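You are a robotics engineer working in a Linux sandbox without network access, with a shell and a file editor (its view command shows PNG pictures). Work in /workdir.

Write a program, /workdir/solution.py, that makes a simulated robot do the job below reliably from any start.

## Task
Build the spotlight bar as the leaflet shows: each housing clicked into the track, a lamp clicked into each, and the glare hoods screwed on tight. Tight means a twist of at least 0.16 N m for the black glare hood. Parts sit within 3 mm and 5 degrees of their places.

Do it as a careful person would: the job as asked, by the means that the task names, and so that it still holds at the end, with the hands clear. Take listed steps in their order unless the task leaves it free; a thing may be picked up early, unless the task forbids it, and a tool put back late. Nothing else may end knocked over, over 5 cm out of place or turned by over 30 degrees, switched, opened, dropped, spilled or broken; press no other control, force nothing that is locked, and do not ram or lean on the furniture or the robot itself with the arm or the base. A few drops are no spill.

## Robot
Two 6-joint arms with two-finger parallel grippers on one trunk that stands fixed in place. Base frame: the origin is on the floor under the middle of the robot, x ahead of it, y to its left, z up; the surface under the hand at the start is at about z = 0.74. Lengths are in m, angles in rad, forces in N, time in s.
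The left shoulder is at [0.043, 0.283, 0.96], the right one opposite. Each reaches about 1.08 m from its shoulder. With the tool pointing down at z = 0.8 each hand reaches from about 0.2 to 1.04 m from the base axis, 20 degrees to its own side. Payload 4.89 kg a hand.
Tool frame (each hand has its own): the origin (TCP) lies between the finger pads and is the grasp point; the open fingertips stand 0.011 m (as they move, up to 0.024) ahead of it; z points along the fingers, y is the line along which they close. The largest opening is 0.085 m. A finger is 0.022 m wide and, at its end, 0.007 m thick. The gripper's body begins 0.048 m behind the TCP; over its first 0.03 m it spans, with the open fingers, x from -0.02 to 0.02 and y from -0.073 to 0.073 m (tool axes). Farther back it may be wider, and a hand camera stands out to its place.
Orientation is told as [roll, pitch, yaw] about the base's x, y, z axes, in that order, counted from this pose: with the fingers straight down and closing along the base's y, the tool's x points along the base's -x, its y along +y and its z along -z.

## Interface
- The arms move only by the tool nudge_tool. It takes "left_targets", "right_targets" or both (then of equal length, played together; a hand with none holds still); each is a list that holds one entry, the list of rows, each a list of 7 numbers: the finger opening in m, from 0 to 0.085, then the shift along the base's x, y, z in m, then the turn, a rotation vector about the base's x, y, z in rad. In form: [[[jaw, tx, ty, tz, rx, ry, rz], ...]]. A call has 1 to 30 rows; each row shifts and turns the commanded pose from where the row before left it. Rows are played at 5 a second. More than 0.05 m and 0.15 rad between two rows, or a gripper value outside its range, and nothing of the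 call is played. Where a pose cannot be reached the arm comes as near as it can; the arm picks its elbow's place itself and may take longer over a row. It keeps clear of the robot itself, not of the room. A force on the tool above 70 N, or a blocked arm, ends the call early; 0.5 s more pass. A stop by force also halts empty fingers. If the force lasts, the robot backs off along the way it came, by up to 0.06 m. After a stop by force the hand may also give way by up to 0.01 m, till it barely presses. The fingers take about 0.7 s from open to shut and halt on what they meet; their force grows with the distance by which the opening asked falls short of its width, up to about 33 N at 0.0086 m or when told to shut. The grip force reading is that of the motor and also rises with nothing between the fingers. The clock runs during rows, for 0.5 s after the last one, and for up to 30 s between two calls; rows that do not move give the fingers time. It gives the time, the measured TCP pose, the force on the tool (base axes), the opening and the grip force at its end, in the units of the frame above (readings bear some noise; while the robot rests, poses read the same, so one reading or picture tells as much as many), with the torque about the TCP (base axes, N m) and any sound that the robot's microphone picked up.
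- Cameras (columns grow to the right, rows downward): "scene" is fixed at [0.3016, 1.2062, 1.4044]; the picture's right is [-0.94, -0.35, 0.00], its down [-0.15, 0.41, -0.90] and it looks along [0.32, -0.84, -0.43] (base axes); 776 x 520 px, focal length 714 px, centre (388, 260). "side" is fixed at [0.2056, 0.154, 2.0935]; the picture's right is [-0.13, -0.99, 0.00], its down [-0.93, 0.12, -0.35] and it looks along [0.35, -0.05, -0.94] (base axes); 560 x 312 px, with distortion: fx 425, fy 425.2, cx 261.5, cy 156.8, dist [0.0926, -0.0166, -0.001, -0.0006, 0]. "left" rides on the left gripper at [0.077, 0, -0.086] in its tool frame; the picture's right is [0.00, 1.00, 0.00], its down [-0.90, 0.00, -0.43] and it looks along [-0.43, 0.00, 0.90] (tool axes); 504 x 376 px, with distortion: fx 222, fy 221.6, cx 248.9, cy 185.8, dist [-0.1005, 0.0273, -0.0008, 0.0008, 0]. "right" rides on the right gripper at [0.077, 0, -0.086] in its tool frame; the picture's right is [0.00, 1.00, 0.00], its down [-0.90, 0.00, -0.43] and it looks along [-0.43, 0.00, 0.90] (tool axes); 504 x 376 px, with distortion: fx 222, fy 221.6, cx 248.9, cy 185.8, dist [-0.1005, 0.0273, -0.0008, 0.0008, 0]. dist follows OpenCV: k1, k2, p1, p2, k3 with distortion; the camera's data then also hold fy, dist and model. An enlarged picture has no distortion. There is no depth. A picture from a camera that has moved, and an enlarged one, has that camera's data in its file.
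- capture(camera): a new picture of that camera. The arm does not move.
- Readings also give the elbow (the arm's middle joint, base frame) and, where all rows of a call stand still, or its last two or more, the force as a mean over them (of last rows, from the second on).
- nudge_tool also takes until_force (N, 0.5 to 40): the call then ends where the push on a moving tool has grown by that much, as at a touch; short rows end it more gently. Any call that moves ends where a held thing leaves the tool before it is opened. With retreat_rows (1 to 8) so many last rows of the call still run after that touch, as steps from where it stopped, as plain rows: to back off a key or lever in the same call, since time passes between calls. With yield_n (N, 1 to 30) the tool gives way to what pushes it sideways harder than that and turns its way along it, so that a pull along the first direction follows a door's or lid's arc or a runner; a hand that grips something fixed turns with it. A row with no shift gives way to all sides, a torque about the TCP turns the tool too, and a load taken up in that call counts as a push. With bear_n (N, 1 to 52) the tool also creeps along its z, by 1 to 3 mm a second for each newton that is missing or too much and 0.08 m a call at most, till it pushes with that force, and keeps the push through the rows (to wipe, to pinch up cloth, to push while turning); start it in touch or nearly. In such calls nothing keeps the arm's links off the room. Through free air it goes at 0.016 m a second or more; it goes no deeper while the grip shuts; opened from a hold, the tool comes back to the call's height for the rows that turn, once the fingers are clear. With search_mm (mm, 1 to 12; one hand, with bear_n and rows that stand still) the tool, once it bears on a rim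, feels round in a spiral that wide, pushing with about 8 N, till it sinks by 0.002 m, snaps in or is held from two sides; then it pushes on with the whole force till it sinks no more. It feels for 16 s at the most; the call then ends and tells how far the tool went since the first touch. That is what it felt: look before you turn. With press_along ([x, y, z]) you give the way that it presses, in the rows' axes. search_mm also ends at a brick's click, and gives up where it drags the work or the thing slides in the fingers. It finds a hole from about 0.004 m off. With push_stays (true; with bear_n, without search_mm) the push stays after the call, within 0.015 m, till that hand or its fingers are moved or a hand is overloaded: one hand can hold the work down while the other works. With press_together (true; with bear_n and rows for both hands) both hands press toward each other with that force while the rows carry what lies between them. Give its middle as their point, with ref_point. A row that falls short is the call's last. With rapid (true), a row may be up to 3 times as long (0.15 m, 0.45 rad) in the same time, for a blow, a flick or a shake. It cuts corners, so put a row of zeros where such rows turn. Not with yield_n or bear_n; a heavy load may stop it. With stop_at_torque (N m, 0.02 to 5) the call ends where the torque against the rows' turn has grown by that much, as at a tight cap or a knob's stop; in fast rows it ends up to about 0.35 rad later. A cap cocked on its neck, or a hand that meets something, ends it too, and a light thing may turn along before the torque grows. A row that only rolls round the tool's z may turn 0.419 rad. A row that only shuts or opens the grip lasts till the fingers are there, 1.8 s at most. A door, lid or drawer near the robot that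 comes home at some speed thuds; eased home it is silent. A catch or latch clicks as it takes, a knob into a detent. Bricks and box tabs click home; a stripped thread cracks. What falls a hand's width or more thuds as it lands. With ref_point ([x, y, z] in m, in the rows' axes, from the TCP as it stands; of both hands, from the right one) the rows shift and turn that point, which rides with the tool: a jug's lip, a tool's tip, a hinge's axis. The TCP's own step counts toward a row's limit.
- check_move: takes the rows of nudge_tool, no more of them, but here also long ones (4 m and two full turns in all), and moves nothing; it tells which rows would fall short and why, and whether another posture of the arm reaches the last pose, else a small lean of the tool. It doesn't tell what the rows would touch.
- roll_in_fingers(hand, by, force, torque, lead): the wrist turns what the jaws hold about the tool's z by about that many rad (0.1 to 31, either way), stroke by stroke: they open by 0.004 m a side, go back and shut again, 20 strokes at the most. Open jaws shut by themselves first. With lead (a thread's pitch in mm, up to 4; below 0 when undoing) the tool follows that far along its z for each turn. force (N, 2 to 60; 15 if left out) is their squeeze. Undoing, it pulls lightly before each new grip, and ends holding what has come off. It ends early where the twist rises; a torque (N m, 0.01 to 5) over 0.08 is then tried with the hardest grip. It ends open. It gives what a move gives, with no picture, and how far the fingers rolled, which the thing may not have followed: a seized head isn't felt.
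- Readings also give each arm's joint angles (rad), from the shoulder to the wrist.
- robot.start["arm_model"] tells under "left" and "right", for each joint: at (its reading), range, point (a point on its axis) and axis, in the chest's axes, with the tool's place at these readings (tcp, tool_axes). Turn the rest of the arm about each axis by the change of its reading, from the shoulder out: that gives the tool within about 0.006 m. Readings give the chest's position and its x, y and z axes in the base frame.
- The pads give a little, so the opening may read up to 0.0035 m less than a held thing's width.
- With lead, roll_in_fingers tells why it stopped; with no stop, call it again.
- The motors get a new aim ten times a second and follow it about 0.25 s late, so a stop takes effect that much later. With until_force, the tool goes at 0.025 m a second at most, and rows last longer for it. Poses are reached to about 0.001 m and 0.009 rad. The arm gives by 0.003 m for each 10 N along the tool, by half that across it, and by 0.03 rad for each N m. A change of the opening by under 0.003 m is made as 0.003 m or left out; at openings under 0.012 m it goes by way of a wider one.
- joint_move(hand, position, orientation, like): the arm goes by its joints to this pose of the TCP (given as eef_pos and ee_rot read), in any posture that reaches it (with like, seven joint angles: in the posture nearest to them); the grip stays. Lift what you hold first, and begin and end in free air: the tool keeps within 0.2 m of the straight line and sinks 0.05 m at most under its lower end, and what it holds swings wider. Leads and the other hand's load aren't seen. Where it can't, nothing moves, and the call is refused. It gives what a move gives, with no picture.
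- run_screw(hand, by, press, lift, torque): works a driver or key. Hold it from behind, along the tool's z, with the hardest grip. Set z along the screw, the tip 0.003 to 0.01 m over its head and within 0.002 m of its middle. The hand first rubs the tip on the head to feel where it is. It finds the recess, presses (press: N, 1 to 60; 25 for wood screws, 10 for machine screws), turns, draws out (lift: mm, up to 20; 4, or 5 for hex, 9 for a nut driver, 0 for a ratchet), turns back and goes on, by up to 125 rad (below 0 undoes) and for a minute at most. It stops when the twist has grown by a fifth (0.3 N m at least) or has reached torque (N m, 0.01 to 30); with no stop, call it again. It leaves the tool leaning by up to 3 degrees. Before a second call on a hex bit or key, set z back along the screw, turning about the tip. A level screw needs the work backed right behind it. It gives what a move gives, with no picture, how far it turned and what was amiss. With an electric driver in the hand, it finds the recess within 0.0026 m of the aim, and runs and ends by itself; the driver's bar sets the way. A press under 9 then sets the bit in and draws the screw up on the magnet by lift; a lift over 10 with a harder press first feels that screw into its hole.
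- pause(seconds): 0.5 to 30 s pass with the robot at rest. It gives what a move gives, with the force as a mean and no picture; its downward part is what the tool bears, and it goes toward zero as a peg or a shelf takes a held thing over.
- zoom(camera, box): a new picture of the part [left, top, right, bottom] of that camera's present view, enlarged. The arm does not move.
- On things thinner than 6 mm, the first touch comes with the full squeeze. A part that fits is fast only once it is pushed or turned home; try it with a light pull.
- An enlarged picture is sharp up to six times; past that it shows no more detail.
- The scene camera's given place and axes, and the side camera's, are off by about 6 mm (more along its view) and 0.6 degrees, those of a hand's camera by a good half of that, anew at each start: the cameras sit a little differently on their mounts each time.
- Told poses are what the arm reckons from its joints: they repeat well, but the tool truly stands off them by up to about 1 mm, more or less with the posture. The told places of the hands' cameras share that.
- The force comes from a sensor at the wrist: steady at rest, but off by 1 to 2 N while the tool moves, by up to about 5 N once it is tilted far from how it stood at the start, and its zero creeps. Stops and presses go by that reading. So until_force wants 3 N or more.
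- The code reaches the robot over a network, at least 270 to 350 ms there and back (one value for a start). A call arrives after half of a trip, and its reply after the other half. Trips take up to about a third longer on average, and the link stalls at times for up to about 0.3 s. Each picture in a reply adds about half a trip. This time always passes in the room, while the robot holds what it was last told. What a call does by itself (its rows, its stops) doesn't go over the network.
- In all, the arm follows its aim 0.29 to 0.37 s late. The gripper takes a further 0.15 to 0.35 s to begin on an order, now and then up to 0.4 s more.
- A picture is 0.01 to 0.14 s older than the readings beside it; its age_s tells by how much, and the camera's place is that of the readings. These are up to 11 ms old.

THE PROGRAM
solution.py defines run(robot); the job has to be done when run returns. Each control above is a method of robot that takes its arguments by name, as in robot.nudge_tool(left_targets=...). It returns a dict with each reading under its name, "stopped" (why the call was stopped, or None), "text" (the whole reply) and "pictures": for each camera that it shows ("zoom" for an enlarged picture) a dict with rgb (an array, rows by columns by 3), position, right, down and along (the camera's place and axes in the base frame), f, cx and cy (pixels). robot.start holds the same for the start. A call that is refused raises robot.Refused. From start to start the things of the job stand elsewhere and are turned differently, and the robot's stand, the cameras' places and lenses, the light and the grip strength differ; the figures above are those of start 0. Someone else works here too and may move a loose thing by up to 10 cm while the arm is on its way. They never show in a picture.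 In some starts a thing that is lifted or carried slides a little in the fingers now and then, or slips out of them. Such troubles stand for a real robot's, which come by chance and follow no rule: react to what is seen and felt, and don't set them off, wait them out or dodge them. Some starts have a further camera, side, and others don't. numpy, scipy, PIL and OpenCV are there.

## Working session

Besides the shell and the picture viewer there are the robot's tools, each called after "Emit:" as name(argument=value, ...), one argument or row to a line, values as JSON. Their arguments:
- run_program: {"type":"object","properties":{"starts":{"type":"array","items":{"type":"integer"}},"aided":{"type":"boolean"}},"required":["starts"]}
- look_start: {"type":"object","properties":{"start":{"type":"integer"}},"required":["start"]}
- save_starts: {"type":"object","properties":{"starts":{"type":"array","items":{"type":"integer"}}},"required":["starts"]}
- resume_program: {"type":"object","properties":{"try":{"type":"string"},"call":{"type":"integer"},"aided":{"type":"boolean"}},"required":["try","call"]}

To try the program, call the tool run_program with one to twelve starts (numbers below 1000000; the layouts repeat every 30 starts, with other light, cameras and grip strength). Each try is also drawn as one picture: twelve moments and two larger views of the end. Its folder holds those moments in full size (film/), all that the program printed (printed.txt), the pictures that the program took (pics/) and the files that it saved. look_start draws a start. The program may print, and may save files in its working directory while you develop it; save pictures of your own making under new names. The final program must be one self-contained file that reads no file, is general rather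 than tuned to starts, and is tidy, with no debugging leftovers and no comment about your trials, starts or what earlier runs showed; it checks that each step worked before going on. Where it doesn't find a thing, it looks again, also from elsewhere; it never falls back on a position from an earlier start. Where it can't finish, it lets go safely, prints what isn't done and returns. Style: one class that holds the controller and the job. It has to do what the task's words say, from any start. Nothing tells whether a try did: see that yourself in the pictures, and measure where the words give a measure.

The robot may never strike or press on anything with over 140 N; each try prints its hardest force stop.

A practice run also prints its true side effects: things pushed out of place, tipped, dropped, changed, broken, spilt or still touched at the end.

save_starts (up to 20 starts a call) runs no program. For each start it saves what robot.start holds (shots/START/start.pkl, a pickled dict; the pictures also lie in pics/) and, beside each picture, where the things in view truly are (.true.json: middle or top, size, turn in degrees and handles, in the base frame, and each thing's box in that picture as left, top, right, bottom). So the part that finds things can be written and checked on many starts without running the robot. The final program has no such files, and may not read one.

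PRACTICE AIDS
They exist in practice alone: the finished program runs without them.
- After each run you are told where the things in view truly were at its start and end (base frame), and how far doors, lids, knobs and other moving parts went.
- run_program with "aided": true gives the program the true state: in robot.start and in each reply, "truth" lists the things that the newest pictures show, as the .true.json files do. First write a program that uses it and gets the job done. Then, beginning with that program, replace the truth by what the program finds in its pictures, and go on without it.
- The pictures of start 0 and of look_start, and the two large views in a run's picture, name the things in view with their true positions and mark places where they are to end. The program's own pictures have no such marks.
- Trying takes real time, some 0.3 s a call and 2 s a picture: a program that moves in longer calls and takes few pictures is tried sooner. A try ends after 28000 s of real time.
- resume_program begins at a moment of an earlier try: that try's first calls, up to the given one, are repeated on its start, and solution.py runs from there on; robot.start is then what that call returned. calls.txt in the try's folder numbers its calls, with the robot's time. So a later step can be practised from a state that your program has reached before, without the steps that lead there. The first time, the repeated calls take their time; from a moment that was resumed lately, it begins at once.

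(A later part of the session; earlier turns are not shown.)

```bash
cd /workdir && cat src/a_head.py src/c_motion.py && cat tmp/dev1.py tmp/devlib.py tmp/tw.py tmp/sub.py
```

```text
"""Builds the spotlight bar: three housings into the track, a lamp into each, three hoods on top."""
import contextlib
import functools
import itertools
from types import SimpleNamespace

import cv2
import numpy as np
from scipy import ndimage, optimize
from scipy.spatial.transform import Rotation

MM = 0.001
HANDS = ("left", "right")
X, Y, Z = np.eye(3)
DOWN = np.diag([-1.0, 1.0, -1.0])


def unit(v):
    v = np.asarray(v, float)
    return v / np.maximum(np.linalg.norm(v, axis=-1, keepdims=True), 1e-12)


def turn(vector):
    return cv2.Rodrigues(np.array(vector, float))[0]


def turn_vector(rotation):
    return Rotation.from_matrix(rotation).as_rotvec()


def frame(place=(0, 0, 0), rotation=np.eye(3)):
    pose = np.eye(4)
    pose[:3, :3], pose[:3, 3] = rotation, place
    return pose


def inverse(pose):
    return frame(-pose[:3, :3].T @ pose[:3, 3], pose[:3, :3].T)


def carry(pose, points):
    return np.asarray(points) @ pose[:3, :3].T + pose[:3, 3]


def shifted(pose, by):
    return frame(pose[:3, 3] + by, pose[:3, :3])


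def straightened(pose):
    """The pose without the rounding errors that its axes have gathered."""
    return frame(pose[:3, 3], Rotation.from_matrix(pose[:3, :3]).as_matrix())


def spun(pose, angle):
    return pose @ frame(rotation=turn(Z * angle))


def angle_between(a, b):
    return np.arccos(np.clip((np.sum(a[:3, :3] * b[:3, :3]) - 1) / 2, -1, 1))


def wrap(angle):
    return (angle + np.pi) % (2 * np.pi) - np.pi


def to_box(points, low, high):
    """Signed distance from points to a box whose corners are given in mm."""
    low, high = np.multiply(low, MM), np.multiply(high, MM)
    q = np.abs(points - (low + high) / 2) - (high - low) / 2
    return np.linalg.norm(np.maximum(q, 0), axis=-1) + np.minimum(q.max(-1), 0)


def to_drum(points, radius, low, high):
    """Signed distance from points to a cylinder round z whose measures are given in mm."""
    out = np.hypot(points[..., 0], points[..., 1]) - radius * MM
    up = np.abs(points[..., 2] - (low + high) / 2 * MM) - (high - low) / 2 * MM
    return np.hypot(np.maximum(out, 0), np.maximum(up, 0)) + np.minimum(np.maximum(out, up), 0)


# An edge sample is a row of: point, tangent, the normals of its two faces, rounding radius, how
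# it shows, tone (+1 where the part is the brighter side, -1 the darker, 0 either) and colour.
# It shows as an outline, or else where the cosine of the view onto its first face is at least so much.
OUTLINE, FACE, HEAD_ON = 0.0, 0.15, 0.6
RED, GREEN, BLUE, COOL = range(4)
CHANNELS = np.float32([[1, 0, 0, -0.9], [0, 1, 0, 0], [0, 0, 1, 1.5]])


def edge_rows(points, tangents, first, second, radius, *traits):
    count = len(points)
    columns = [np.broadcast_to(v, (count, 3)) for v in (points * MM, tangents, first, second)]
    return np.hstack(columns + [np.tile([radius * MM, *traits], (count, 1))])


def straight_edge(a, b, count, first, second, *traits, radius=0.0):
    a, b = np.array(a, float), np.array(b, float)
    points = a + np.outer((np.arange(count) + 1.0) / (count + 1), b - a)
    return edge_rows(points, unit(b - a), first, second, radius, *traits)


def round_edge(radius, z, count, first, second, *traits, middle=(0, 0)):
    """A circle round z; the normals of its faces are given as (outward, upward)."""
    angle = np.arange(count) * 2 * np.pi / count
    out = np.outer(np.cos(angle), X) + np.outer(np.sin(angle), Y)
    normals = [unit(out * n[0] + Z * n[1]) for n in (first, second)]
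    return edge_rows(out * radius + [*middle, z], np.cross(Z, out), *normals, 0.0, *traits)


def barrel_edges(low, high, count, *traits):
    """The sides of a cylinder or cone round z whose ends are given as (radius, z)."""
    edges, half = [], np.pi / 48
    slope = (low[0] - high[0]) / (high[1] - low[1])
    for angle in np.arange(48) * 2 * half:
        first, out, second = (turn(Z * (angle + aside)) @ X for aside in (-half, 0, half))
        edges.append(straight_edge(out * low[0] + Z * low[1], out * high[0] + Z * high[1], count,
                                   unit(first + Z * slope), unit(second + Z * slope), OUTLINE, *traits))
    return edges


def flat_edges(middle, half, counts, *traits):
    """The border of a level rectangle."""
    edges = []
    for (out, along, count), side in itertools.product(((Y, X, counts[0]), (X, Y, counts[1])), (-1, 1)):
        centre = middle + side * out * [*half, 0]
        reach = along * [*half, 0]
        edges.append(straight_edge(centre - reach, centre + reach, count, Z, side * out, FACE, *traits))
    return edges


def box_edges(middle, half, counts, rounding, *traits):
    edges, half = [], np.array(half, float)
    for i, s, t in itertools.product(range(3), (-1, 1), (-1, 1)):
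        along, first, second = np.roll(np.eye(3), -i, axis=0) * [[1], [s], [t]]
        centre = middle + (first + second) * (half - rounding)
        edges.append(straight_edge(centre - along * half, centre + along * half, counts[i], first, second,
                                   OUTLINE, *traits, radius=rounding))
    return edges


TABLE = 0.74
PARKED = {"left": frame((0.40, 0.56, 1.08), DOWN), "right": frame((0.40, -0.56, 1.08), DOWN)}
TURNING = [0, 1, 3, 4, 5, 6]
HOVER = 0.07
HOOD_OPEN = 0.068
SHUT = 0.004
PUSH = 0.06
EASY_REACH = np.array([0.58, 0.0])
PATIENCE = 7

# Costs and leans of the tool against a part's axis: for a part that stands, for one that is to be turned
# upright, and for one that is only to be set down elsewhere.
LEANS = ([(0, 0.0), (2, 0.35), (4, 0.6)], [(0, 0.785), (1, 0.62), (2, 0.95)])
RELAY_LEANS = [(0, np.pi / 2), (0.5, -np.pi / 2), (0.5, 1.15), (1, -2.0), (1, 0.785), (1, -2.36), (1.5, 2.36), (0, 0.0)]
SLANTS = (0, -0.35, 0.35)


class Trouble(Exception):
    """A step didn't go as planned."""


class SpotlightBar:
    """The controller and the job."""

    def __init__(self, robot):
        self.robot = robot
        self.now = dict(robot.start)
        self.arms = {hand: self.read_arm(robot.start["arm_model"][hand]) for hand in HANDS}
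        self.held = dict.fromkeys(HANDS)
        self.jaw = dict.fromkeys(HANDS, WIDE)
        self.lenses = {hand: self.view(hand, robot.start["pictures"][hand]) for hand in HANDS}
        self.mount = {hand: self.read_mount(hand) for hand in HANDS}
        self.table = TABLE
        self.track = Thing("track", frame())
        self.bar_known = False
        self.things = [self.track]
        self.seats = [[], [], []]
        self.fast = set()
        self.calibrated = set()
        self.last_seen, self.slipped = {}, set()
        self.random = np.random.default_rng(0)
        self.attempt, self.failed = None, []
        self.sounds = ""

    # ------------------------------------------------------------------ the things

    def known(self, kind):
        return [thing for thing in self.things if thing.kind == kind]

    def built(self):
        """The track and what is built into it."""
        return [self.track, *itertools.chain(*self.seats)]

    def loose(self, *kinds):
        return [thing for thing in self.things if thing.kind in kinds and thing not in self.built()]

    def missing(self, kind):
        in_hands = [load for load in self.held.values() if load and load.kind == kind]
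        return (3 if kind in STEPS else 1) - len(self.known(kind) + in_hands)

    def others(self, thing):
        return [other for other in self.things if other not in self.group(thing)]

    def group(self, thing):
        """What moves along with a thing."""
        return self.built() if thing is self.track else [thing]

    def put(self, thing, pose):
        """Notes a thing's new pose."""
        change = pose @ inverse(thing.pose)
        for member in self.group(thing):
            member.pose = straightened(change @ member.pose)

    def forget(self, thing):
        """Strikes a thing off the known ones and notes where to begin looking for it."""
        self.things.remove(thing)
        self.last_seen[thing.kind] = centre(thing)[:2]

    def home(self, kind, seat):
        """The pose that a part is to have in a seat."""
        return self.track.pose @ frame(((seat - 1) * SEAT_PITCH * MM, 0, PARTS[kind].home))

    def on_seat(self, kind, seat):
        """The pose of a part that lies loose in a seat."""
        return shifted(self.home(kind, seat), Z * PARTS[kind].catch)

    def open_seats(self, kind):
        """The seats that are ready for a part of this kind."""
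        return [seat for seat, parts in enumerate(self.seats)
                if len(parts) == STEPS.index(kind) and self.fast.issuperset(parts)]

    # ------------------------------------------------------------------ the arms

    def read_arm(self, model):
        chest = frame(self.now["chest position"], np.transpose(self.now["chest axes"]))
        at, limits, points, axes = (np.array(model[key])[TURNING] for key in ("at", "range", "point", "axis"))
        tool = frame(model["tcp"], Rotation.from_matrix(np.transpose(model["tool_axes"])).as_matrix())
        return SimpleNamespace(at=at, limits=limits, points=carry(chest, points),
                               axes=unit(axes) @ chest[:3, :3].T, tool=chest @ tool)

    def read_mount(self, hand):
        """The camera's pose in the tool's frame, as told."""
        picture = self.now["pictures"][hand]
        axes = Rotation.from_matrix(np.transpose([picture["right"], picture["down"], picture["along"]]))
        return inverse(self.tool(hand)) @ frame(picture["position"], axes.as_matrix())

    def tool(self, hand):
        rotation = Rotation.from_euler("xyz", self.now[hand + "_ee_rot"]).as_matrix() @ DOWN
        return frame(self.now[hand + "_eef_pos"], rotation)

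    def joints(self, hand):
        return np.array(self.now[hand + "_joint angles"])[TURNING]

    def force(self, hand):
        return np.array(self.now[hand + "_contact_force"])

    def width(self, hand):
        return self.now[hand + "_width"]

    def is_holding(self, hand, thing):
        return abs(self.width(hand) - 2 * thing.shape.radius + 0.001) < 0.003

    def chain(self, hand, joints):
        """The joints' places and axes and the tool's pose at these angles."""
        arm, rotation, shift = self.arms[hand], np.eye(3), np.zeros(3)
        points, axes = np.empty((6, 3)), np.empty((6, 3))
        for i, angle in enumerate(joints - arm.at):
            points[i], axes[i] = rotation @ arm.points[i] + shift, rotation @ arm.axes[i]
            rotation = rotation @ turn(arm.axes[i] * angle)
            shift = points[i] - rotation @ arm.points[i]
        return points, axes, frame(shift, rotation) @ arm.tool

    def solve(self, hand, goal, near=None, spare=0.1):
        """Joint angles for a pose of the tool (going on from `near`), or None if it is out of reach."""
        arm = self.arms[hand]
        joints = np.array(arm.at if near is None else near)
        for _ in range(30):
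            points, axes, tool = self.chain(hand, joints)
            lean = np.cross(tool[:3, 2], goal[:3, 2])
            across = turn(lean) @ tool[:3, 0]
            roll = np.arctan2(np.cross(across, goal[:3, 0]) @ goal[:3, 2], across @ goal[:3, 0])
            error = np.concatenate([goal[:3, 3] - tool[:3, 3], 0.3 * lean])
            if np.abs(error).max() < 3e-4 and abs(roll) < 3e-3:
                break
            jacobian = np.hstack([np.cross(axes, tool[:3, 3] - points), 0.3 * axes]).T
            step = np.linalg.solve(jacobian.T @ jacobian + 2e-4 * np.eye(6), jacobian.T @ error)
            joints += step * min(1, 0.5 / max(np.abs(step).max(), 1e-9))
            joints[5] += roll * np.sign(axes[5] @ tool[:3, 2])
            if joints[2] < 0.05:
                return None
        else:
            return None
        if near is None:
            joints[5] = wrap(joints[5])
        inside = (joints > arm.limits[:, 0] + spare).all() and (joints < arm.limits[:, 1] - spare).all()
        return joints if inside and joints[2] > 3.5 * spare and abs(np.cos(joints[4])) < 0.93 else None

    def arm_balls(self, hand, joints):
        points, _, tool = self.chain(hand, joints)
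        place, ahead = tool[:3, 3], tool[:3, 2]
        wrist = place - 0.242 * ahead
        links = ((points[2], points[3], 6, 0.05), (points[3], points[4], 3, 0.055),
                 (points[4] + 0.2 * (points[4] - wrist), wrist, 3, 0.055),
                 (wrist - 0.02 * ahead, place - 0.15 * ahead, 4, 0.047))
        return np.vstack([np.c_[np.linspace(a, b, count), np.full(count, radius)] for a, b, count, radius in links])

    def balls(self, hand, pose, joints, opening):
        gripper = gripper_balls(opening)
        return np.vstack([np.c_[carry(pose, gripper[:, :3]), gripper[:, 3]], self.arm_balls(hand, joints)])

    def gap(self, balls, ignore=()):
        """The least distance from these balls to the things on the table."""
        least = 0.1
        for thing in self.things:
            near = balls[np.linalg.norm(balls[:, :3] - centre(thing), axis=1) < balls[:, 3] + thing.shape.span + least]
            if len(near) and thing not in ignore:
                least = min(least, (distance(thing, near[:, :3]) - near[:, 3]).min())
        return least

    def clearance(self, hand, pose, joints, opening, ignore=()):
        """How far the arm keeps from the things; the fingers alone may come close to the table."""
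        balls = self.balls(hand, pose, joints, opening)
        above = balls[:, 2] - balls[:, 3] - self.table
        return min(self.gap(balls, ignore), (above + np.where(balls[:, 3] < 0.008, 0.02, -0.005)).min())

    def gap_between_arms(self, hand, pose, joints):
        other = self.other(hand)
        mine = self.balls(hand, pose, joints, WIDE)
        its = self.balls(other, self.tool(other), self.joints(other), WIDE)
        return (np.linalg.norm(mine[:, None, :3] - its[:, :3], axis=2) - mine[:, 3:] - its[:, 3]).min()

    @staticmethod
    def other(hand):
        return HANDS[1 - HANDS.index(hand)]

    # ------------------------------------------------------------------ moving

    def note(self, reply):
        self.now.update({key: value for key, value in reply.items() if key != "pictures"})
        self.sounds += "".join(line for line in reply["text"].splitlines() if line.startswith("heard"))
        return reply

    def has_clicked(self):
        return "snap" in self.sounds or "click" in self.sounds

    def play(self, hand, steps, **options):
        """Plays steps (shift and turn vector) in one call; tells whether it ran without a stop."""
        rows = [[float(self.jaw[hand]), *map(float, step)] for step in steps]
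        reply = self.note(self.robot.nudge_tool(**{hand + "_targets": [rows]}, **options))
        if (load := self.held[hand]) and not self.is_holding(hand, load):
            self.held[hand], self.last_seen[load.kind] = None, self.tool(hand)[:2, 3]
            self.slipped.add(load.kind)
            raise Trouble(f"the {load.kind} has slipped out of the fingers")
        return not reply["stopped"]

< truncated lines 354-374 >
...tch), **options) or not self.is_at(hand, stretch[-1], 0.008):
                return False
        return True

    @staticmethod
    def line(start, goal, stride=0.035, roll=0.0):
        """Poses from start to goal; the roll about the tool's z is the one nearest to `roll`."""
        lean = np.cross(start[:3, 2], goal[:3, 2])
        lean = unit(lean) * np.arctan2(np.linalg.norm(lean), start[:3, 2] @ goal[:3, 2])
        rest = (turn(lean) @ start[:3, :3]).T @ goal[:3, :3]
        roll += wrap(np.arctan2(rest[1, 0], rest[0, 0]) - roll)
        way = goal[:3, 3] - start[:3, 3]
        count = int(max(np.linalg.norm(way) / stride, np.hypot(np.linalg.norm(lean), roll) / 0.125)) + 1
        return [frame(start[:3, 3] + way * t, turn(lean * t) @ start[:3, :3] @ turn(Z * roll * t))
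                for t in np.arange(1, count + 1) / count]

    def slide(self, hand, goal, stride=0.02, **options):
        return self.follow(hand, self.line(self.tool(hand), goal, stride), **options)

    def rise(self, hand, by, stride=0.02):
        return self.slide(hand, shifted(self.tool(hand), Z * by), stride)

    def load_balls(self, hand, pose):
        """Balls that cover what the hand holds."""
        load = self.held[hand]
        shape = load.shape
        radius = 0.038 if load.kind == "housing" else shape.radius + 0.004
        places = carry(pose @ load.in_hand, np.outer([0.2, 0.5, 0.8], Z * shape.length))
        return np.c_[places, np.full(3, radius)]

    def room(self, hand, pose, joints):
        """How much room the arm and its load have at a pose on their way."""
        room = min(self.clearance(hand, pose, joints, self.width(hand)),
                   self.gap_between_arms(hand, pose, joints) - 0.03)
        if self.held[hand]:
            balls = self.load_balls(hand, pose)
            room = min(room, self.gap(balls), (balls[:, 2] - balls[:, 3]).min() - self.table - 0.015)
        return room

    def route(self, hand, stops, margin):
        """The poses of a way through these stops if it is clear by this margin and within reach, else None."""
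        pose, joints, poses = self.tool(hand), self.joints(hand), []
        ends = [self.solve(hand, stop, spare=0.04) for stop in stops]
        if any(end is None for end in ends):
            return None
        needed = min(margin, self.room(hand, pose, joints), self.room(hand, stops[-1], ends[-1])) - 0.002
        for stop, end in zip(stops, ends):
            _, axes, tool = self.chain(hand, joints)
            roll = (end[5] - joints[5]) * axes[5] @ tool[:3, 2] - (end[0] - joints[0]) * axes[0, 2]
            for pose in self.line(pose, stop, roll=roll):
                joints = self.solve(hand, pose, joints, spare=0.02)
                if joints is None or self.room(hand, pose, joints) < needed:
                    return None
                poses.append(pose)
        return poses

    def lifted(self, hand, pose, height):
        """A pose at this height over the given one, drawn in as far as the arm's reach asks; or None."""
        inward = unit((self.arms[hand].points[0] - pose[:3, 3]) * [1, 1, 0])
        poses = (shifted(pose, Z * (height - pose[2, 3]) + inward * back) for back in (0, 0.03, 0.06, 0.1, 0.15))
        if pose[2, 3] < height - 0.01:
            return next((pose for pose in poses if self.solve(hand, pose, spare=0.09) is not None), None)
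        return None

    def travel(self, hand, goal):
        """Goes to a pose by a way that keeps clear of everything known, and low if the hand carries a part.
        Tells whether it got there."""
        if self.is_at(hand, goal, 0.002):
            return True
        start = self.tool(hand)
        ways = [[]] if np.linalg.norm(goal[:3, 3] - start[:3, 3]) < 0.05 else []
        heights = self.table + np.array([0.12, 0.16, 0.22, 0.3] if self.held[hand] else [0.22, 0.16, 0.3])
        for detour, height in itertools.product(((), (0,), (1,), (0, 1), (2,)), heights):
            up = [self.lifted(hand, pose, height) for pose in (start, goal)]
            inward = [frame((0.55, 0.7 * pose[1, 3] + 0.3 * PARKED[hand][1, 3], height + 0.03), rotation)
                      for pose, rotation in ((start, start[:3, :3]), (goal, goal[:3, :3]), (start, DOWN))]
            ways.append([stop for stop in (up[0], *(inward[i] for i in detour), up[1]) if stop is not None])
        for margin, way in itertools.product((0.025, 0.007), ways):
            if poses := self.route(hand, way + [goal], margin):
                return self.follow(hand, poses)
        return False

    def make_way(self, hand):
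        """Takes the other hand out of this one's way."""
        other = self.other(hand)
        return self.travel(other, PARKED[other])


class Dev(DevMixin, SpotlightBar):
    SNAP = False

    def say(s, *a):
        print(f'[{s.robot.n}]', *a)

    def sight(s, thing, view):
        s.shares = []; r = super().sight(thing, view); s.say('sight', thing.kind, s.shares, centre(thing), round(np.degrees(np.arccos(np.clip(thing.pose[2, 2], -1, 1)))))
        return r

    def take_stock(s, views, thorough=False):
        s.views = views; s.checkpoint(f's{s.robot.n}'); s.views = None
        r = super().take_stock(views, thorough)
        s.say('stock', r, 'table', round(s.table, 4), ' '.join(f'{t.kind[:4]}{np.round(centre(t), 3).tolist()}' for t in s.things))
        pickle.dump([(t.kind, t.pose) for t in s.things], open(f'things_{s.robot.n}.pkl', 'wb'))
        return r

    def accept(s, shares, needed):
        s.offered = shares; super().accept(shares, needed); s.offered = None

    def add(s, thing):
        super().add(thing)
        if s.calibrated: s.say('fallen', thing.kind, centre(thing), 'tilt', round(np.degrees(np.arccos(np.clip(thing.pose[2, 2], -1, 1)))), thing in s.built(), thing in s.fast, round(s.offered[thing], 2), 'any' * hasattr(thing, 'agree'))

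    def ribs(s, hood, view, hiding):
        r = super().ribs(hood, view, hiding); s.say('ribs', round(r, 2), round(s.share, 2)); return r

    def calibrate(s, hand):
        r = super().calibrate(hand); s.say('calibrate', hand, r, s.table); return r

    def look(s, hand, *a):
        v = super().look(hand, *a); s.last_view = v
        s.__dict__.setdefault('names', {})[id(v.image)] = s.robot.n
        s.checkpoint(f'v{s.robot.n}'); return v

    def sight_bar(s, view, sideways):
        p = s.track.pose
        try: super().sight_bar(view, sideways)
        finally:
            d = inverse(p) @ s.track.pose
            s.say('bar', np.round(d[:3, 3] * 1000, 1), round(turn_vector(d[:3, :3])[2], 4), 'share', round(s.share, 2))
            if s.SNAP: s.snap(view, s.built(), 'bar')

    def fit(s, *a, **k):
        s.share = super().fit(*a, **k); s.shares = getattr(s, 'shares', [])[-17:] + [round(float(s.share), 2)]; return s.share

    def agreement(s, thing, views):
        r = super().agreement(thing, views); thing.agree = round(float(r), 2)
        if thing in s.built(): s.say('sits', thing.kind, round(r, 2))
        return r

    def measure_load(s, hand, view, hiding=()):
        th = s.held[hand]; p = th.in_hand; s.shares = []
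        try: super().measure_load(hand, view, hiding)
        finally:
            d = inverse(p) @ th.in_hand
            s.say('load', th.kind, np.round(d[:3, 3] * 1000, 1), np.round(turn_vector(d[:3, :3]), 3), s.shares)
            if s.SNAP:
                pr = Thing(th.kind, view.tool @ th.in_hand); pr.in_hand, pr.shape = th.in_hand, HELD_SHAPES[th.kind]
                s.snap(view, [pr], 'load')

    def pick(s, thing, hand, lean, pose, opening):
        s.say('PICK', thing.kind, hand, round(lean, 2), pose[:3, 3], round(opening, 3)); return super().pick(thing, hand, lean, pose, opening)

    def best_push(s, thing):
        r = super().best_push(thing); s.say('PUSH FREE', thing.kind, centre(thing), r and (r[0], r[2])); return r

    def set_down(s, hand, seats):
        s.say('SET DOWN'); return super().set_down(hand, seats)

    def height_left(s, hand, seat):
        h = super().height_left(hand, seat)
        if getattr(s, 'said', None) != s.robot.n: s.say('left', round(h * 1000, 1), s.force(hand)); s.said = s.robot.n
        return h

    def press_home(s, hand):
        n = s.robot.n; r = super().press_home(hand); s.say('press', r, s.robot.n - n, s.force(hand)); return r

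    def push_in(s, seat):
        s.say('PUSH IN', seat); return super().push_in(seat)

    def tighten(s, seat):
        s.say('TIGHTEN', seat); s.total = 0; return super().tighten(seat)

    def roll(s, hand, axis, angle, sink=0.0, **k):
        a = s.tool(hand); r = super().roll(hand, axis, angle, sink, **k)
        if angle > 0:
            s.total += wrap(turn_vector(a[:3, :3] @ s.tool(hand)[:3, :3].T)[2] - angle / 2) + angle / 2
            s.say('roll', round(angle, 2), 'total', round(s.total, 2), 'twist', round(s.twist(hand, axis), 3), s.force(hand))
        return r

    def next_step(s):
        s.checkpoint(s.robot.n)
        return super().next_step()

    def get_clear(s):
        return super().get_clear()

    def note_trouble(s, t):
        s.say('RECOVER'); super().note_trouble(t); s.checkpoint(f'{s.robot.n}_r')


def run(robot):
    import io, contextlib
    buf = io.StringIO(); t0 = time.time()
    S = Dev(Tap(robot))
    try:
        with contextlib.redirect_stdout(buf): S.work()
    finally:
        open('log.txt', 'w').write(buf.getvalue())
        L = buf.getvalue().splitlines()
        print('fast', len(S.fast), 'calls', S.robot.n, 'real', round(time.time() - t0), '|', ' | '.join(l.replace('Looking again, since ', '') for l in L if not l.startswith('[') or 'PUSH' in l or 'DOWN' in l))


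# ====================================================================== development harness
import pickle, time, os, copy
np.set_printoptions(precision=4, suppress=True, linewidth=200)
KINDS = {'white lighting track': 'track', 'white spot housing': 'housing', 'reflector lamp': 'lamp',
         'black glare hood': 'hood', 'leaflet': 'leaflet', 'wooden lamp block': 'block'}


def truth_things(truth):
    out = []
    for t in truth:
        k = KINDS[t['name']]; c = np.array(t['centre']); R = turn(Z * np.radians(t['yaw']))
        if k == 'housing' and t['tilt'] > 45:
            R = R @ turn(X * np.pi / 2); p = frame(c - R @ PARTS[k].middle, R); p[2, 3] = 0.7625
        elif k == 'leaflet':
            R = R @ turn(Z * np.pi / 2); p = frame(c - R @ X * 0.0965, R); p[2, 3] = 0.74
        elif k == 'block':
            p = frame([c[0], c[1], 0.74], R @ turn(Z * np.pi / 2))
        else:
            p = frame([c[0], c[1], t['foot_top_z'][0]], R)
        out.append(Thing(k, p))
    return out


class Tap:
    def __init__(s, robot, n=0):
        s._r = robot; s.start = robot.start; s.Refused = robot.Refused; s.n = n; s.log = open('tap.txt', 'a')

    def __getattr__(s, name):
        f = getattr(s._r, name)

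        def g(**k):
            o = f(**k); s.n += 1
            h = k.get('hand') or k.get('camera') or ('left' if 'left_targets' in k else 'right')
            if h not in HANDS: h = 'left'
            rows = k.get(h + '_targets')
            arg = {a: b for a, b in k.items() if not a.endswith('targets')}
            if rows: arg['rows'] = (len(rows[0]), np.round(rows[0][-1][0], 4).item(), np.round(np.sum(rows[0], 0)[1:], 4).tolist())
            extra = [l for l in o['text'].split('\n') if not l.startswith(('left_', 'right_', 'clock', 'chest')) and 'joints allow' not in l]
            if name in ('capture', 'zoom'):
                s.log.write(f"{s.n} {name} {h}\n")
            else:
                s.log.write(f"{s.n} t={o.get('clock')} {name} {h} {arg} -> p{o.get(h+'_eef_pos')} r{o.get(h+'_ee_rot')} F{o.get(h+'_contact_force')} T{o.get(h+'_torque')} w{o.get(h+'_width')} g{o.get(h+'_finger_force')} stop={o.get('stopped')} {extra}\n")
            s.log.flush()
            return o
        return g


def draw(S, view, things, hiding=()):
    im = np.ascontiguousarray(view.image.clip(0, 255).astype(np.uint8))
    for th in things:
        m = SpotlightBar.match(S, th, view, 0.0007, [t for t in list(things) + list(hiding) if t is not th])
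        if m:
            for p, g in zip(m.places, m.good):
                cv2.circle(im, (int(p[0] * 16), int(p[1] * 16)), 14, (0, 255, 0) if g else (255, 0, 0), -1, cv2.LINE_AA, 4)
    return im


def picfile(d, n):
    import glob
    calls = [int(l.split()[0]) for l in open(d + '/tap.txt') if l.split()[1] in ('capture', 'zoom')]
    files = sorted((f for f in glob.glob(d + '/pics/*.png') if '/000_' not in f), key=lambda f: int(os.path.basename(f).split('_')[0]))
    return files[len(files) - len(calls) + calls.index(n)]


class DevMixin:
    def snap(s, view, things, name):
        cv2.imwrite(f'v_{s.robot.n:03d}_{name}.png', draw(s, view, things)[..., ::-1])

    def checkpoint(s, name):
        d = {k: v for k, v in s.__dict__.items() if k not in ('robot',)}
        d['now'] = {k: v for k, v in s.now.items() if k != 'pictures'}
        names = s.__dict__.get('names', {})
        class P(pickle.Pickler):
            def persistent_id(_, o):
                if isinstance(o, Thing): return ('T', id(o), o.kind, o.pose.tolist(), None if o.in_hand is None else o.in_hand.tolist(), {k: v for k, v in vars(o).items() if k not in ('kind', 'pose', 'in_hand', 'shape')})
                if isinstance(o, np.ndarray) and o.ndim == 3 and o.shape[2] == 3 and o.size > 1e5: return ('I', names.get(id(o)), o.shape)
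        P(open(f'ck_{name}.pkl', 'wb')).dump((s.robot.n, d))

    @classmethod
    def restore(cls, robot, path):
        made = {}
        class U(pickle.Unpickler):
            def persistent_load(_, p):
                if p[0] == "I":
                    f = p[1] and robot is None and picfile(os.path.dirname(path), p[1])
                    return cv2.imread(f)[..., ::-1].copy() if f else np.zeros(p[2], np.uint8)
                if p[1] not in made:
                    made[p[1]] = t = Thing(p[2], np.array(p[3])); t.in_hand = None if p[4] is None else np.array(p[4]); vars(t).update(*p[5:6])
                return made[p[1]]
        n, d = U(open(path, 'rb')).load()
        s = cls.__new__(cls); s.__dict__.update(d); s.names = {}
        if robot is not None:
            s.robot = Tap(robot, n); s.now.update({k: v for k, v in robot.start.items() if k != 'pictures'})
        else:
            s.robot = SimpleNamespace(n=n)
        return s
import sys,glob,re
for f in sorted(glob.glob(f'/workdir/runs/{sys.argv[1]}*/log.txt')):
    L=open(f).read().splitlines(); out=[]; cur=None
    for l in L:
        if 'TIGHTEN' in l: cur=[]; out.append(cur)
        if m:=re.search(r'roll (\S+) total (\S+) twist (\S+)',l): cur.append((float(m.group(2)),float(m.group(3))))
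    print(f[-11:-8],' | '.join(f'{c[-1][0]:.1f} '+' '.join(f'{t:.2f}' for _,t in c[-4:]) for c in out if c))
def sub(p,*pairs):
    s=open(p).read()
    for a,b in pairs:
        assert s.count(a)==1,(p,a,s.count(a)); s=s.replace(a,b)
    open(p,'w').write(s)
```

```bash
cd /workdir && cat src/b_parts.py
```

```text
# The parts, in mm. Each has its origin in the middle of its underside and its z upward as built.
SEAT_PITCH = 125
HOLE_PITCH = 68
SLOT_FLOOR = 8
RAIL_TOP = 26


def track_edges():
    edges = box_edges(np.array([0, 0, 2.0]), (200, 40, 2), (50, 10, 0), 0.3, 1, BLUE)
    for x in (-SEAT_PITCH, 0, SEAT_PITCH):
        edges += flat_edges(np.array([x, 0, RAIL_TOP]), (35.5, 10.35), (16, 6), -1, GREEN)
        for y in (-5.5, 5.5):
            edges += flat_edges(np.array([x, y, SLOT_FLOOR + 0.2]), (35.5, 1.65), (8, 0), 1, RED)
    for middle in itertools.product((-186, 186), (-28, 28)):
        edges.append(round_edge(2.2, 4, 8, (0, 1), (1, 0), FACE, -1, GREEN, middle=middle))
    return edges


def track_distance(points):
    pitch = SEAT_PITCH * MM
    in_seat = points - X * pitch * np.clip(np.round(points[..., :1] / pitch), -1, 1)
    rail = np.maximum(to_box(points, (-190, -14.5, 0), (190, 14.5, RAIL_TOP)),
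                      -to_box(in_seat, (-35.5, -10.4, SLOT_FLOOR), (35.5, 10.4, 99)))
    return np.minimum(rail, to_box(points, (-200, -40, -9), (200, 40, 4)))


def foot_edges():
    return box_edges(np.array([0, 0, 15.0]), (34.95, 10, 15), (20, 8, 10), 1.3, -1, GREEN)


def housing_edges():
    return (foot_edges() + barrel_edges((22.57, 48), (22.57, 90), 16, 1, BLUE)
            + [round_edge(22.55, 47.5, 40, (1, 0), (1, -1), OUTLINE, 1, BLUE),
               round_edge(18.7, 43.9, 40, (1, -1), (0, -1), OUTLINE, 1, BLUE),
               round_edge(18.55, 104, 40, (1, 1), (0, 1), OUTLINE, 1, BLUE),
               round_edge(16.25, 104, 48, (0, 1), (1, 0), FACE, -1, GREEN)])


def housing_distance(points):
    return np.minimum.reduce([to_box(points, (-35, -10, 0), (35, 10, 30)), to_drum(points, 6, 30, 44),
                              to_drum(points, 22.5, 47.5, 92), to_drum(points, 19, 44, 103.5)])


def lamp_edges():
    return (barrel_edges((8, 1), (8, 12), 4, 1, COOL) + barrel_edges((8, 12), (17.2, 32), 8, 1, COOL)
            + [round_edge(17.45, 45.5, 48, (0, 1), (1, 0), HEAD_ON, 1, COOL),
               round_edge(17.3, 32, 32, (0, -1), (1, 0), HEAD_ON, 1, COOL),
               round_edge(8, 0.5, 24, (1, 0), (0, -1), OUTLINE, 1, COOL),
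               round_edge(4.85, 36, 16, (0, 1), (1, 0), HEAD_ON, -1, BLUE)])


def held_lamp_edges():
    return (barrel_edges((8, 1), (8, 12), 6, 0, BLUE) + barrel_edges((8, 12), (17.2, 32), 10, 0, BLUE)
            + [round_edge(17.45, 45.5, 48, (0, 1), (1, 0), FACE, 0, BLUE),
               round_edge(14.4, 46.5, 32, (0, 1), (1, 0), FACE, 0, BLUE),
               round_edge(4.85, 36, 24, (0, 1), (1, 0), HEAD_ON, 0, RED),
               round_edge(17.45, 32, 48, (1, 0), (0, -1), OUTLINE, 0, BLUE),
               round_edge(8, 1, 48, (1, 0), (0, -1), OUTLINE, 0, BLUE)])


def lamp_distance(points):
    radius = np.interp(points[..., 2] / MM, (12, 32), (8, 17.3))
    return np.maximum(to_drum(points, radius, 0, 46), -to_drum(points, 14.4, 35, 60))


def hood_edges():
    return (barrel_edges((24, 26), (24, 44), 8, -1, GREEN) + barrel_edges((24.5, 6), (24.5, 20), 6, -1, GREEN)
            + [round_edge(24, 44, 56, (1, 0), (0, 1), OUTLINE, -1, GREEN),
               round_edge(24, 0, 56, (1, 0), (0, -1), OUTLINE, -1, GREEN)])


def held_hood_edges():
    return barrel_edges((24.5, 3), (24.5, 16), 6, -1, GREEN) + hood_edges()[-2:] + [
        round_edge(20.9, 45, 56, (0, 1), (-1, 0), OUTLINE, 0, GREEN)]


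def hood_distance(points):
    return to_drum(points, 24, 0, 44.5)


LEAN = frame((0, 0, 5 * MM), turn(Y * np.pi / 6))


def leaflet_edges():
    foot, top = carry(LEAN, [(0, 0, 0), (0, 0, 0.3)]) / MM
    face, _, up = LEAN[:3, :3].T * [[-1], [1], [1]]
    half = 210 * Y
    return ([straight_edge(foot - half, foot + half, 30, face, -up, FACE, 1, BLUE),
             straight_edge(top - half, top + half, 30, face, up, FACE, 1, GREEN)]
            + [straight_edge(foot + s * half, top + s * half, 30, face, s * Y, FACE, 1, BLUE) for s in (-1, 1)])


def leaflet_distance(points):
    return to_box(carry(inverse(LEAN), points), (0, -210, 0), (130, 210, 300))


def block_distance(points):
    return to_box(points, (-100, -30, 0), (100, 30, 34))


def block_edges():
    return flat_edges(np.array([0, 0, 34.0]), (100, 30), (30, 10), -1, RED)


def track_tone(points):
    return np.select([points[..., 2] > 0.02, np.abs(points[..., 1]) < 0.011], [1, -1], 0.3)


def housing_tone(points):
    in_mouth = (points[..., 2] > 0.1) & (np.hypot(points[..., 0], points[..., 1]) < 0.016)
    return np.select([in_mouth, points[..., 2] < 0.032, points[..., 2] < 0.044], [-1, -1, 0], 1)


def lamp_tone(points):
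    return np.select([points[..., 2] < 0.032, points[..., 2] > 0.045, np.hypot(points[..., 0], points[..., 1]) < 0.016],
                     [1, 0.8, 0.4], 0.3)


def leaflet_tone(points):
    return np.where(points[..., 0] < 0.025, 1, np.nan)


def part(edges, distance, tone, middle, span, rests, **measures):
    """A ball of radius `span` round `middle` holds the part. Each of its `rests` is a way to stand or lie:
    its tilt in degrees, the height of its middle and the height at which its outline shows."""
    poses = [frame(Z * height * MM, turn(X * np.radians(tilt))) @ frame(-np.multiply(middle, MM))
             for tilt, height, _ in rests]
    return SimpleNamespace(edges=np.vstack(edges), distance=distance, middle=np.multiply(middle, MM), span=span * MM,
                           tone=tone if callable(tone) else lambda points: np.full(points.shape[:-1], tone),
                           rests=[(pose, rest[2] * MM) for pose, rest in zip(poses, rests)],
                           **{name: value * MM for name, value in measures.items()})


# The fingers take a part by its `radius`, `bite` behind their tips at the height `grip` and keep above `floor`.
# `home` is its height over the table once it is built in. It meets its seat `entry` above that and slides in
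# freely as far as `catch` above it.
PARTS = {
    "track": part(track_edges(), track_distance, track_tone, (0, 0, 13), 206, [(0, 13, 22)]),
    "leaflet": part(leaflet_edges(), leaflet_distance, leaflet_tone, (10, 0, 22), 345, [(0, 22, 22)]),
    "housing": part(housing_edges(), housing_distance, housing_tone, (0, 0, 52), 64,
                    [(90, 22.5, 22), (0, 52, 104), (180, 52, 104)],
                    length=104, radius=22.5, grip=66, bite=14.5, floor=0, home=SLOT_FLOOR, entry=18, catch=1.3),
    "lamp": part(lamp_edges(), lamp_distance, lamp_tone, (0, 0, 23), 30,
                 [(0, 42, 65), (73.5, 14.2, 22), (180, 23.5, 22), (0, 23, 46)],
                 length=46.5, radius=17.4, grip=42.5, bite=8, floor=34.5, home=81, entry=31, catch=1.3),
    "hood": part(hood_edges(), hood_distance, -1.0, (0, 0, 22.5), 34, [(0, 22.5, 22), (90, 24.5, 22)],
                 length=45, radius=24.4, grip=30, bite=13, floor=12, home=100.5, entry=27, catch=4.4),
    "block": part(block_edges(), block_distance, -0.2, (0, 0, 17), 106, [(0, 17, 22)]),
}
STEPS = ("housing", "lamp", "hood")

# The parts with the edges that show clearly between the fingers.
HELD_SHAPES = {kind: SimpleNamespace(**{**vars(PARTS[kind]), "edges": np.vstack(edges)})
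               for kind, edges in zip(STEPS, (foot_edges(), held_lamp_edges(), held_hood_edges()))}

# The hood's thread: its length as an angle, its lead per rad, the twist (N m) to which it is tightened,
# and the number of ribs round it.
THREAD = 18.5
LEAD = 1.5 * MM / (2 * np.pi)
TIGHT = 0.235
RIBS = 36


class Thing:
    """A thing on the table or in a hand."""

    def __init__(self, kind, pose):
        self.kind, self.shape, self.pose, self.in_hand = kind, PARTS[kind], pose, None
        self.troubles, self.turned = 0, 0.0


def centre(thing):
    return carry(thing.pose, thing.shape.middle)


def distance(thing, points):
    return thing.shape.distance(carry(inverse(thing.pose), points))


def tipped(thing, vector):
    """A thing's pose once it is turned about its middle by a vector in its own frame."""
    return thing.pose @ frame(thing.shape.middle, turn(vector)) @ frame(-thing.shape.middle)


@functools.cache
def skin(kind):
    """Points spread over a part's surface, counted from its middle, with their normals and tones."""
    shape = PARTS[kind]
    span = np.linspace(-shape.span, shape.span, 13)
    points = shape.middle + np.reshape(np.meshgrid(span, span, span), (3, -1)).T @ turn((0.3, 0.5, 0.2))
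    points = points[np.abs(shape.distance(points)) < shape.span / 12]
    slopes = [shape.distance(points + step) - shape.distance(points - step) for step in np.eye(3) * MM]
    normals = unit(np.transpose(slopes))
    points -= normals * shape.distance(points)[:, None]
    return points - shape.middle, normals, shape.tone(points)


def surface(thing):
    return carry(thing.pose, thing.shape.middle + skin(thing.kind)[0])


# The map of the table on which things are sought.
CELL = 0.003
REACH = 1.08
SURE = 0.83
FOUND = 0.7
LIKELY = 0.6
SPOTS = np.array(sorted(itertools.product(np.arange(-4, 5) * 0.09, repeat=2), key=np.linalg.norm))[:49]
MAP = np.stack(np.meshgrid(np.arange(0.27, 1.14, CELL), np.arange(-0.63, 0.69, CELL), indexing="ij"), -1)

# Where each hand takes its pictures of the table: x, y to its own side, height and outward tilt.
FIRST_SURVEY = [(x, y, 0.34, 0) for x, y in ((0.5, 0.4), (0.5, 0.13), (0.78, 0.13), (0.78, 0.4))]
SECOND_SURVEY = ([(x, y, 0.3, 0) for x, y in ((0.42, 0.5), (0.42, 0.25), (0.5, 0.0), (0.66, 0.05), (0.66, 0.27),
                                             (0.8, 0.27), (0.66, 0.52))]
                 + [(x, y, 0.34, 0.35) for x, y in ((0.8, 0.6), (0.85, 0.42), (0.85, 0.18))])

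# The gripper, in the tool's frame.
WIDE = 0.085


def fingertip(opening):
    """How far the fingertips stand ahead of the TCP at this opening."""
    return np.sqrt(0.057 ** 2 - (opening / 2 - 0.006) ** 2) - 0.0327


def gripper_distance(points, opening):
    points = np.stack([points[..., 0], np.abs(points[..., 1]), points[..., 2]], -1)
    half, tip = opening / 2 / MM, fingertip(opening) / MM
    return np.minimum.reduce([to_box(points, (-12, half - 1, tip - 42), (12, half + 15, tip + 1)),
                              to_box(points, (-21, half - 4, tip - 56), (21, half + 35, tip - 35)),
                              to_box(points, (-22, half - 18, -100), (22, 80, tip - 50)),
                              to_box(points, (-24, -45, -200), (24, 45, -45))])


def gripper_balls(opening):
    """Balls (x, y, z, radius) that cover the gripper and its camera."""
    half, tip = opening / 2 / MM, fingertip(opening) / MM
    finger = [(x, half + y, tip + z, r) for x in (-1, 0, 1) for x, y, z, r in (
        (7.5 * x, 3.5, -3.5, 3.5), (5 * x, 7, -11, 6.5), (5 * x, 7, -20, 6.5), (5 * x, 7, -30, 6.5),
        (11 * x, 7, -46, 10), (8 * x, 23, -47, 10))]
    finger += [(0, (half + 80) / 2, tip - 68, 15), (0, 58, -86, 15), (0, 22, -68, 24)]
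    body = [(0, 0, -70, 24), (0, 0, -115, 41), (-42, 0, -100, 24), (55, 0, -115, 12), (84, 0, -98, 22)]
    return np.array(finger + [(x, -y, z, r) for x, y, z, r in finger] + body) * MM
```

```bash
cd /workdir && ls runs | tail -12 && python3 tmp/tw.py 033 && sed -n 205,245p src/c_motion.py
```

```text
032_start604
032_start605
032_start606
032_start607
032_start608
032_start609
032_start610
032_start611
033_start604
033_start610
033_start640
033_start670
604 18.7 0.15 0.19 0.22 0.25 | 18.7 0.16 0.18 0.21 0.26 | 18.7 0.18 0.21 0.24 0.26
610 18.7 0.19 0.22 0.20 0.28 | 18.7 0.16 0.20 0.22 0.25 | 18.6 0.14 0.15 0.18 0.22
640 18.7 0.13 0.17 0.19 0.21 | 18.6 -0.15 0.13 0.17 0.21 | 18.8 0.21 0.25 0.25 0.40
670 18.7 0.16 0.20 0.21 0.25 | 18.6 0.15 0.17 0.21 0.25 | 18.6 -0.06 0.22 0.23 0.29
    def has_clicked(self):
        return "snap" in self.sounds or "click" in self.sounds

    def play(self, hand, steps, **options):
        """Plays steps (shift and turn vector) in one call; tells whether it ran without a stop."""
        rows = [[float(self.jaw[hand]), *map(float, step)] for step in steps]
        reply = self.note(self.robot.nudge_tool(**{hand + "_targets": [rows]}, **options))
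        if (load := self.held[hand]) and not self.is_holding(hand, load):
            self.held[hand], self.last_seen[load.kind] = None, self.tool(hand)[:2, 3]
            self.slipped.add(load.kind)
            raise Trouble(f"the {load.kind} has slipped out of the fingers")
        return not reply["stopped"]

    def rest(self, hand, rows=3, **options):
        return self.play(hand, np.zeros((rows, 6)), **options)

    def set_jaw(self, hand, opening):
        self.jaw[hand] = opening
        self.rest(hand, 1)

    def is_at(self, hand, goal, within=0.005):
        off = inverse(goal) @ self.tool(hand)
        return np.linalg.norm(off[:3, 3]) < within and np.linalg.norm(turn_vector(off[:3, :3])) < 8 * within

    @staticmethod
    def steps(poses):
        return [[*(b[:3, 3] - a[:3, 3]), *turn_vector(b[:3, :3] @ a[:3, :3].T)] for a, b in zip(poses, poses[1:])]

    def follow(self, hand, poses, **options):
        """Moves the tool through poses a row apart; tells whether it got to the last one."""
        poses = list(poses) + [poses[-1]] * 2
        for first in range(0, len(poses), 30):
            stretch = [self.tool(hand)] + poses[first:first + 30]
            if not self.play(hand, self.steps(stretch), **options) or not self.is_at(hand, stretch[-1], 0.008):
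                return False
        return True

    @staticmethod
    def line(start, goal, stride=0.035, roll=0.0):
        """Poses from start to goal; the roll about the tool's z is the one nearest to `roll`."""
        lean = np.cross(start[:3, 2], goal[:3, 2])
```

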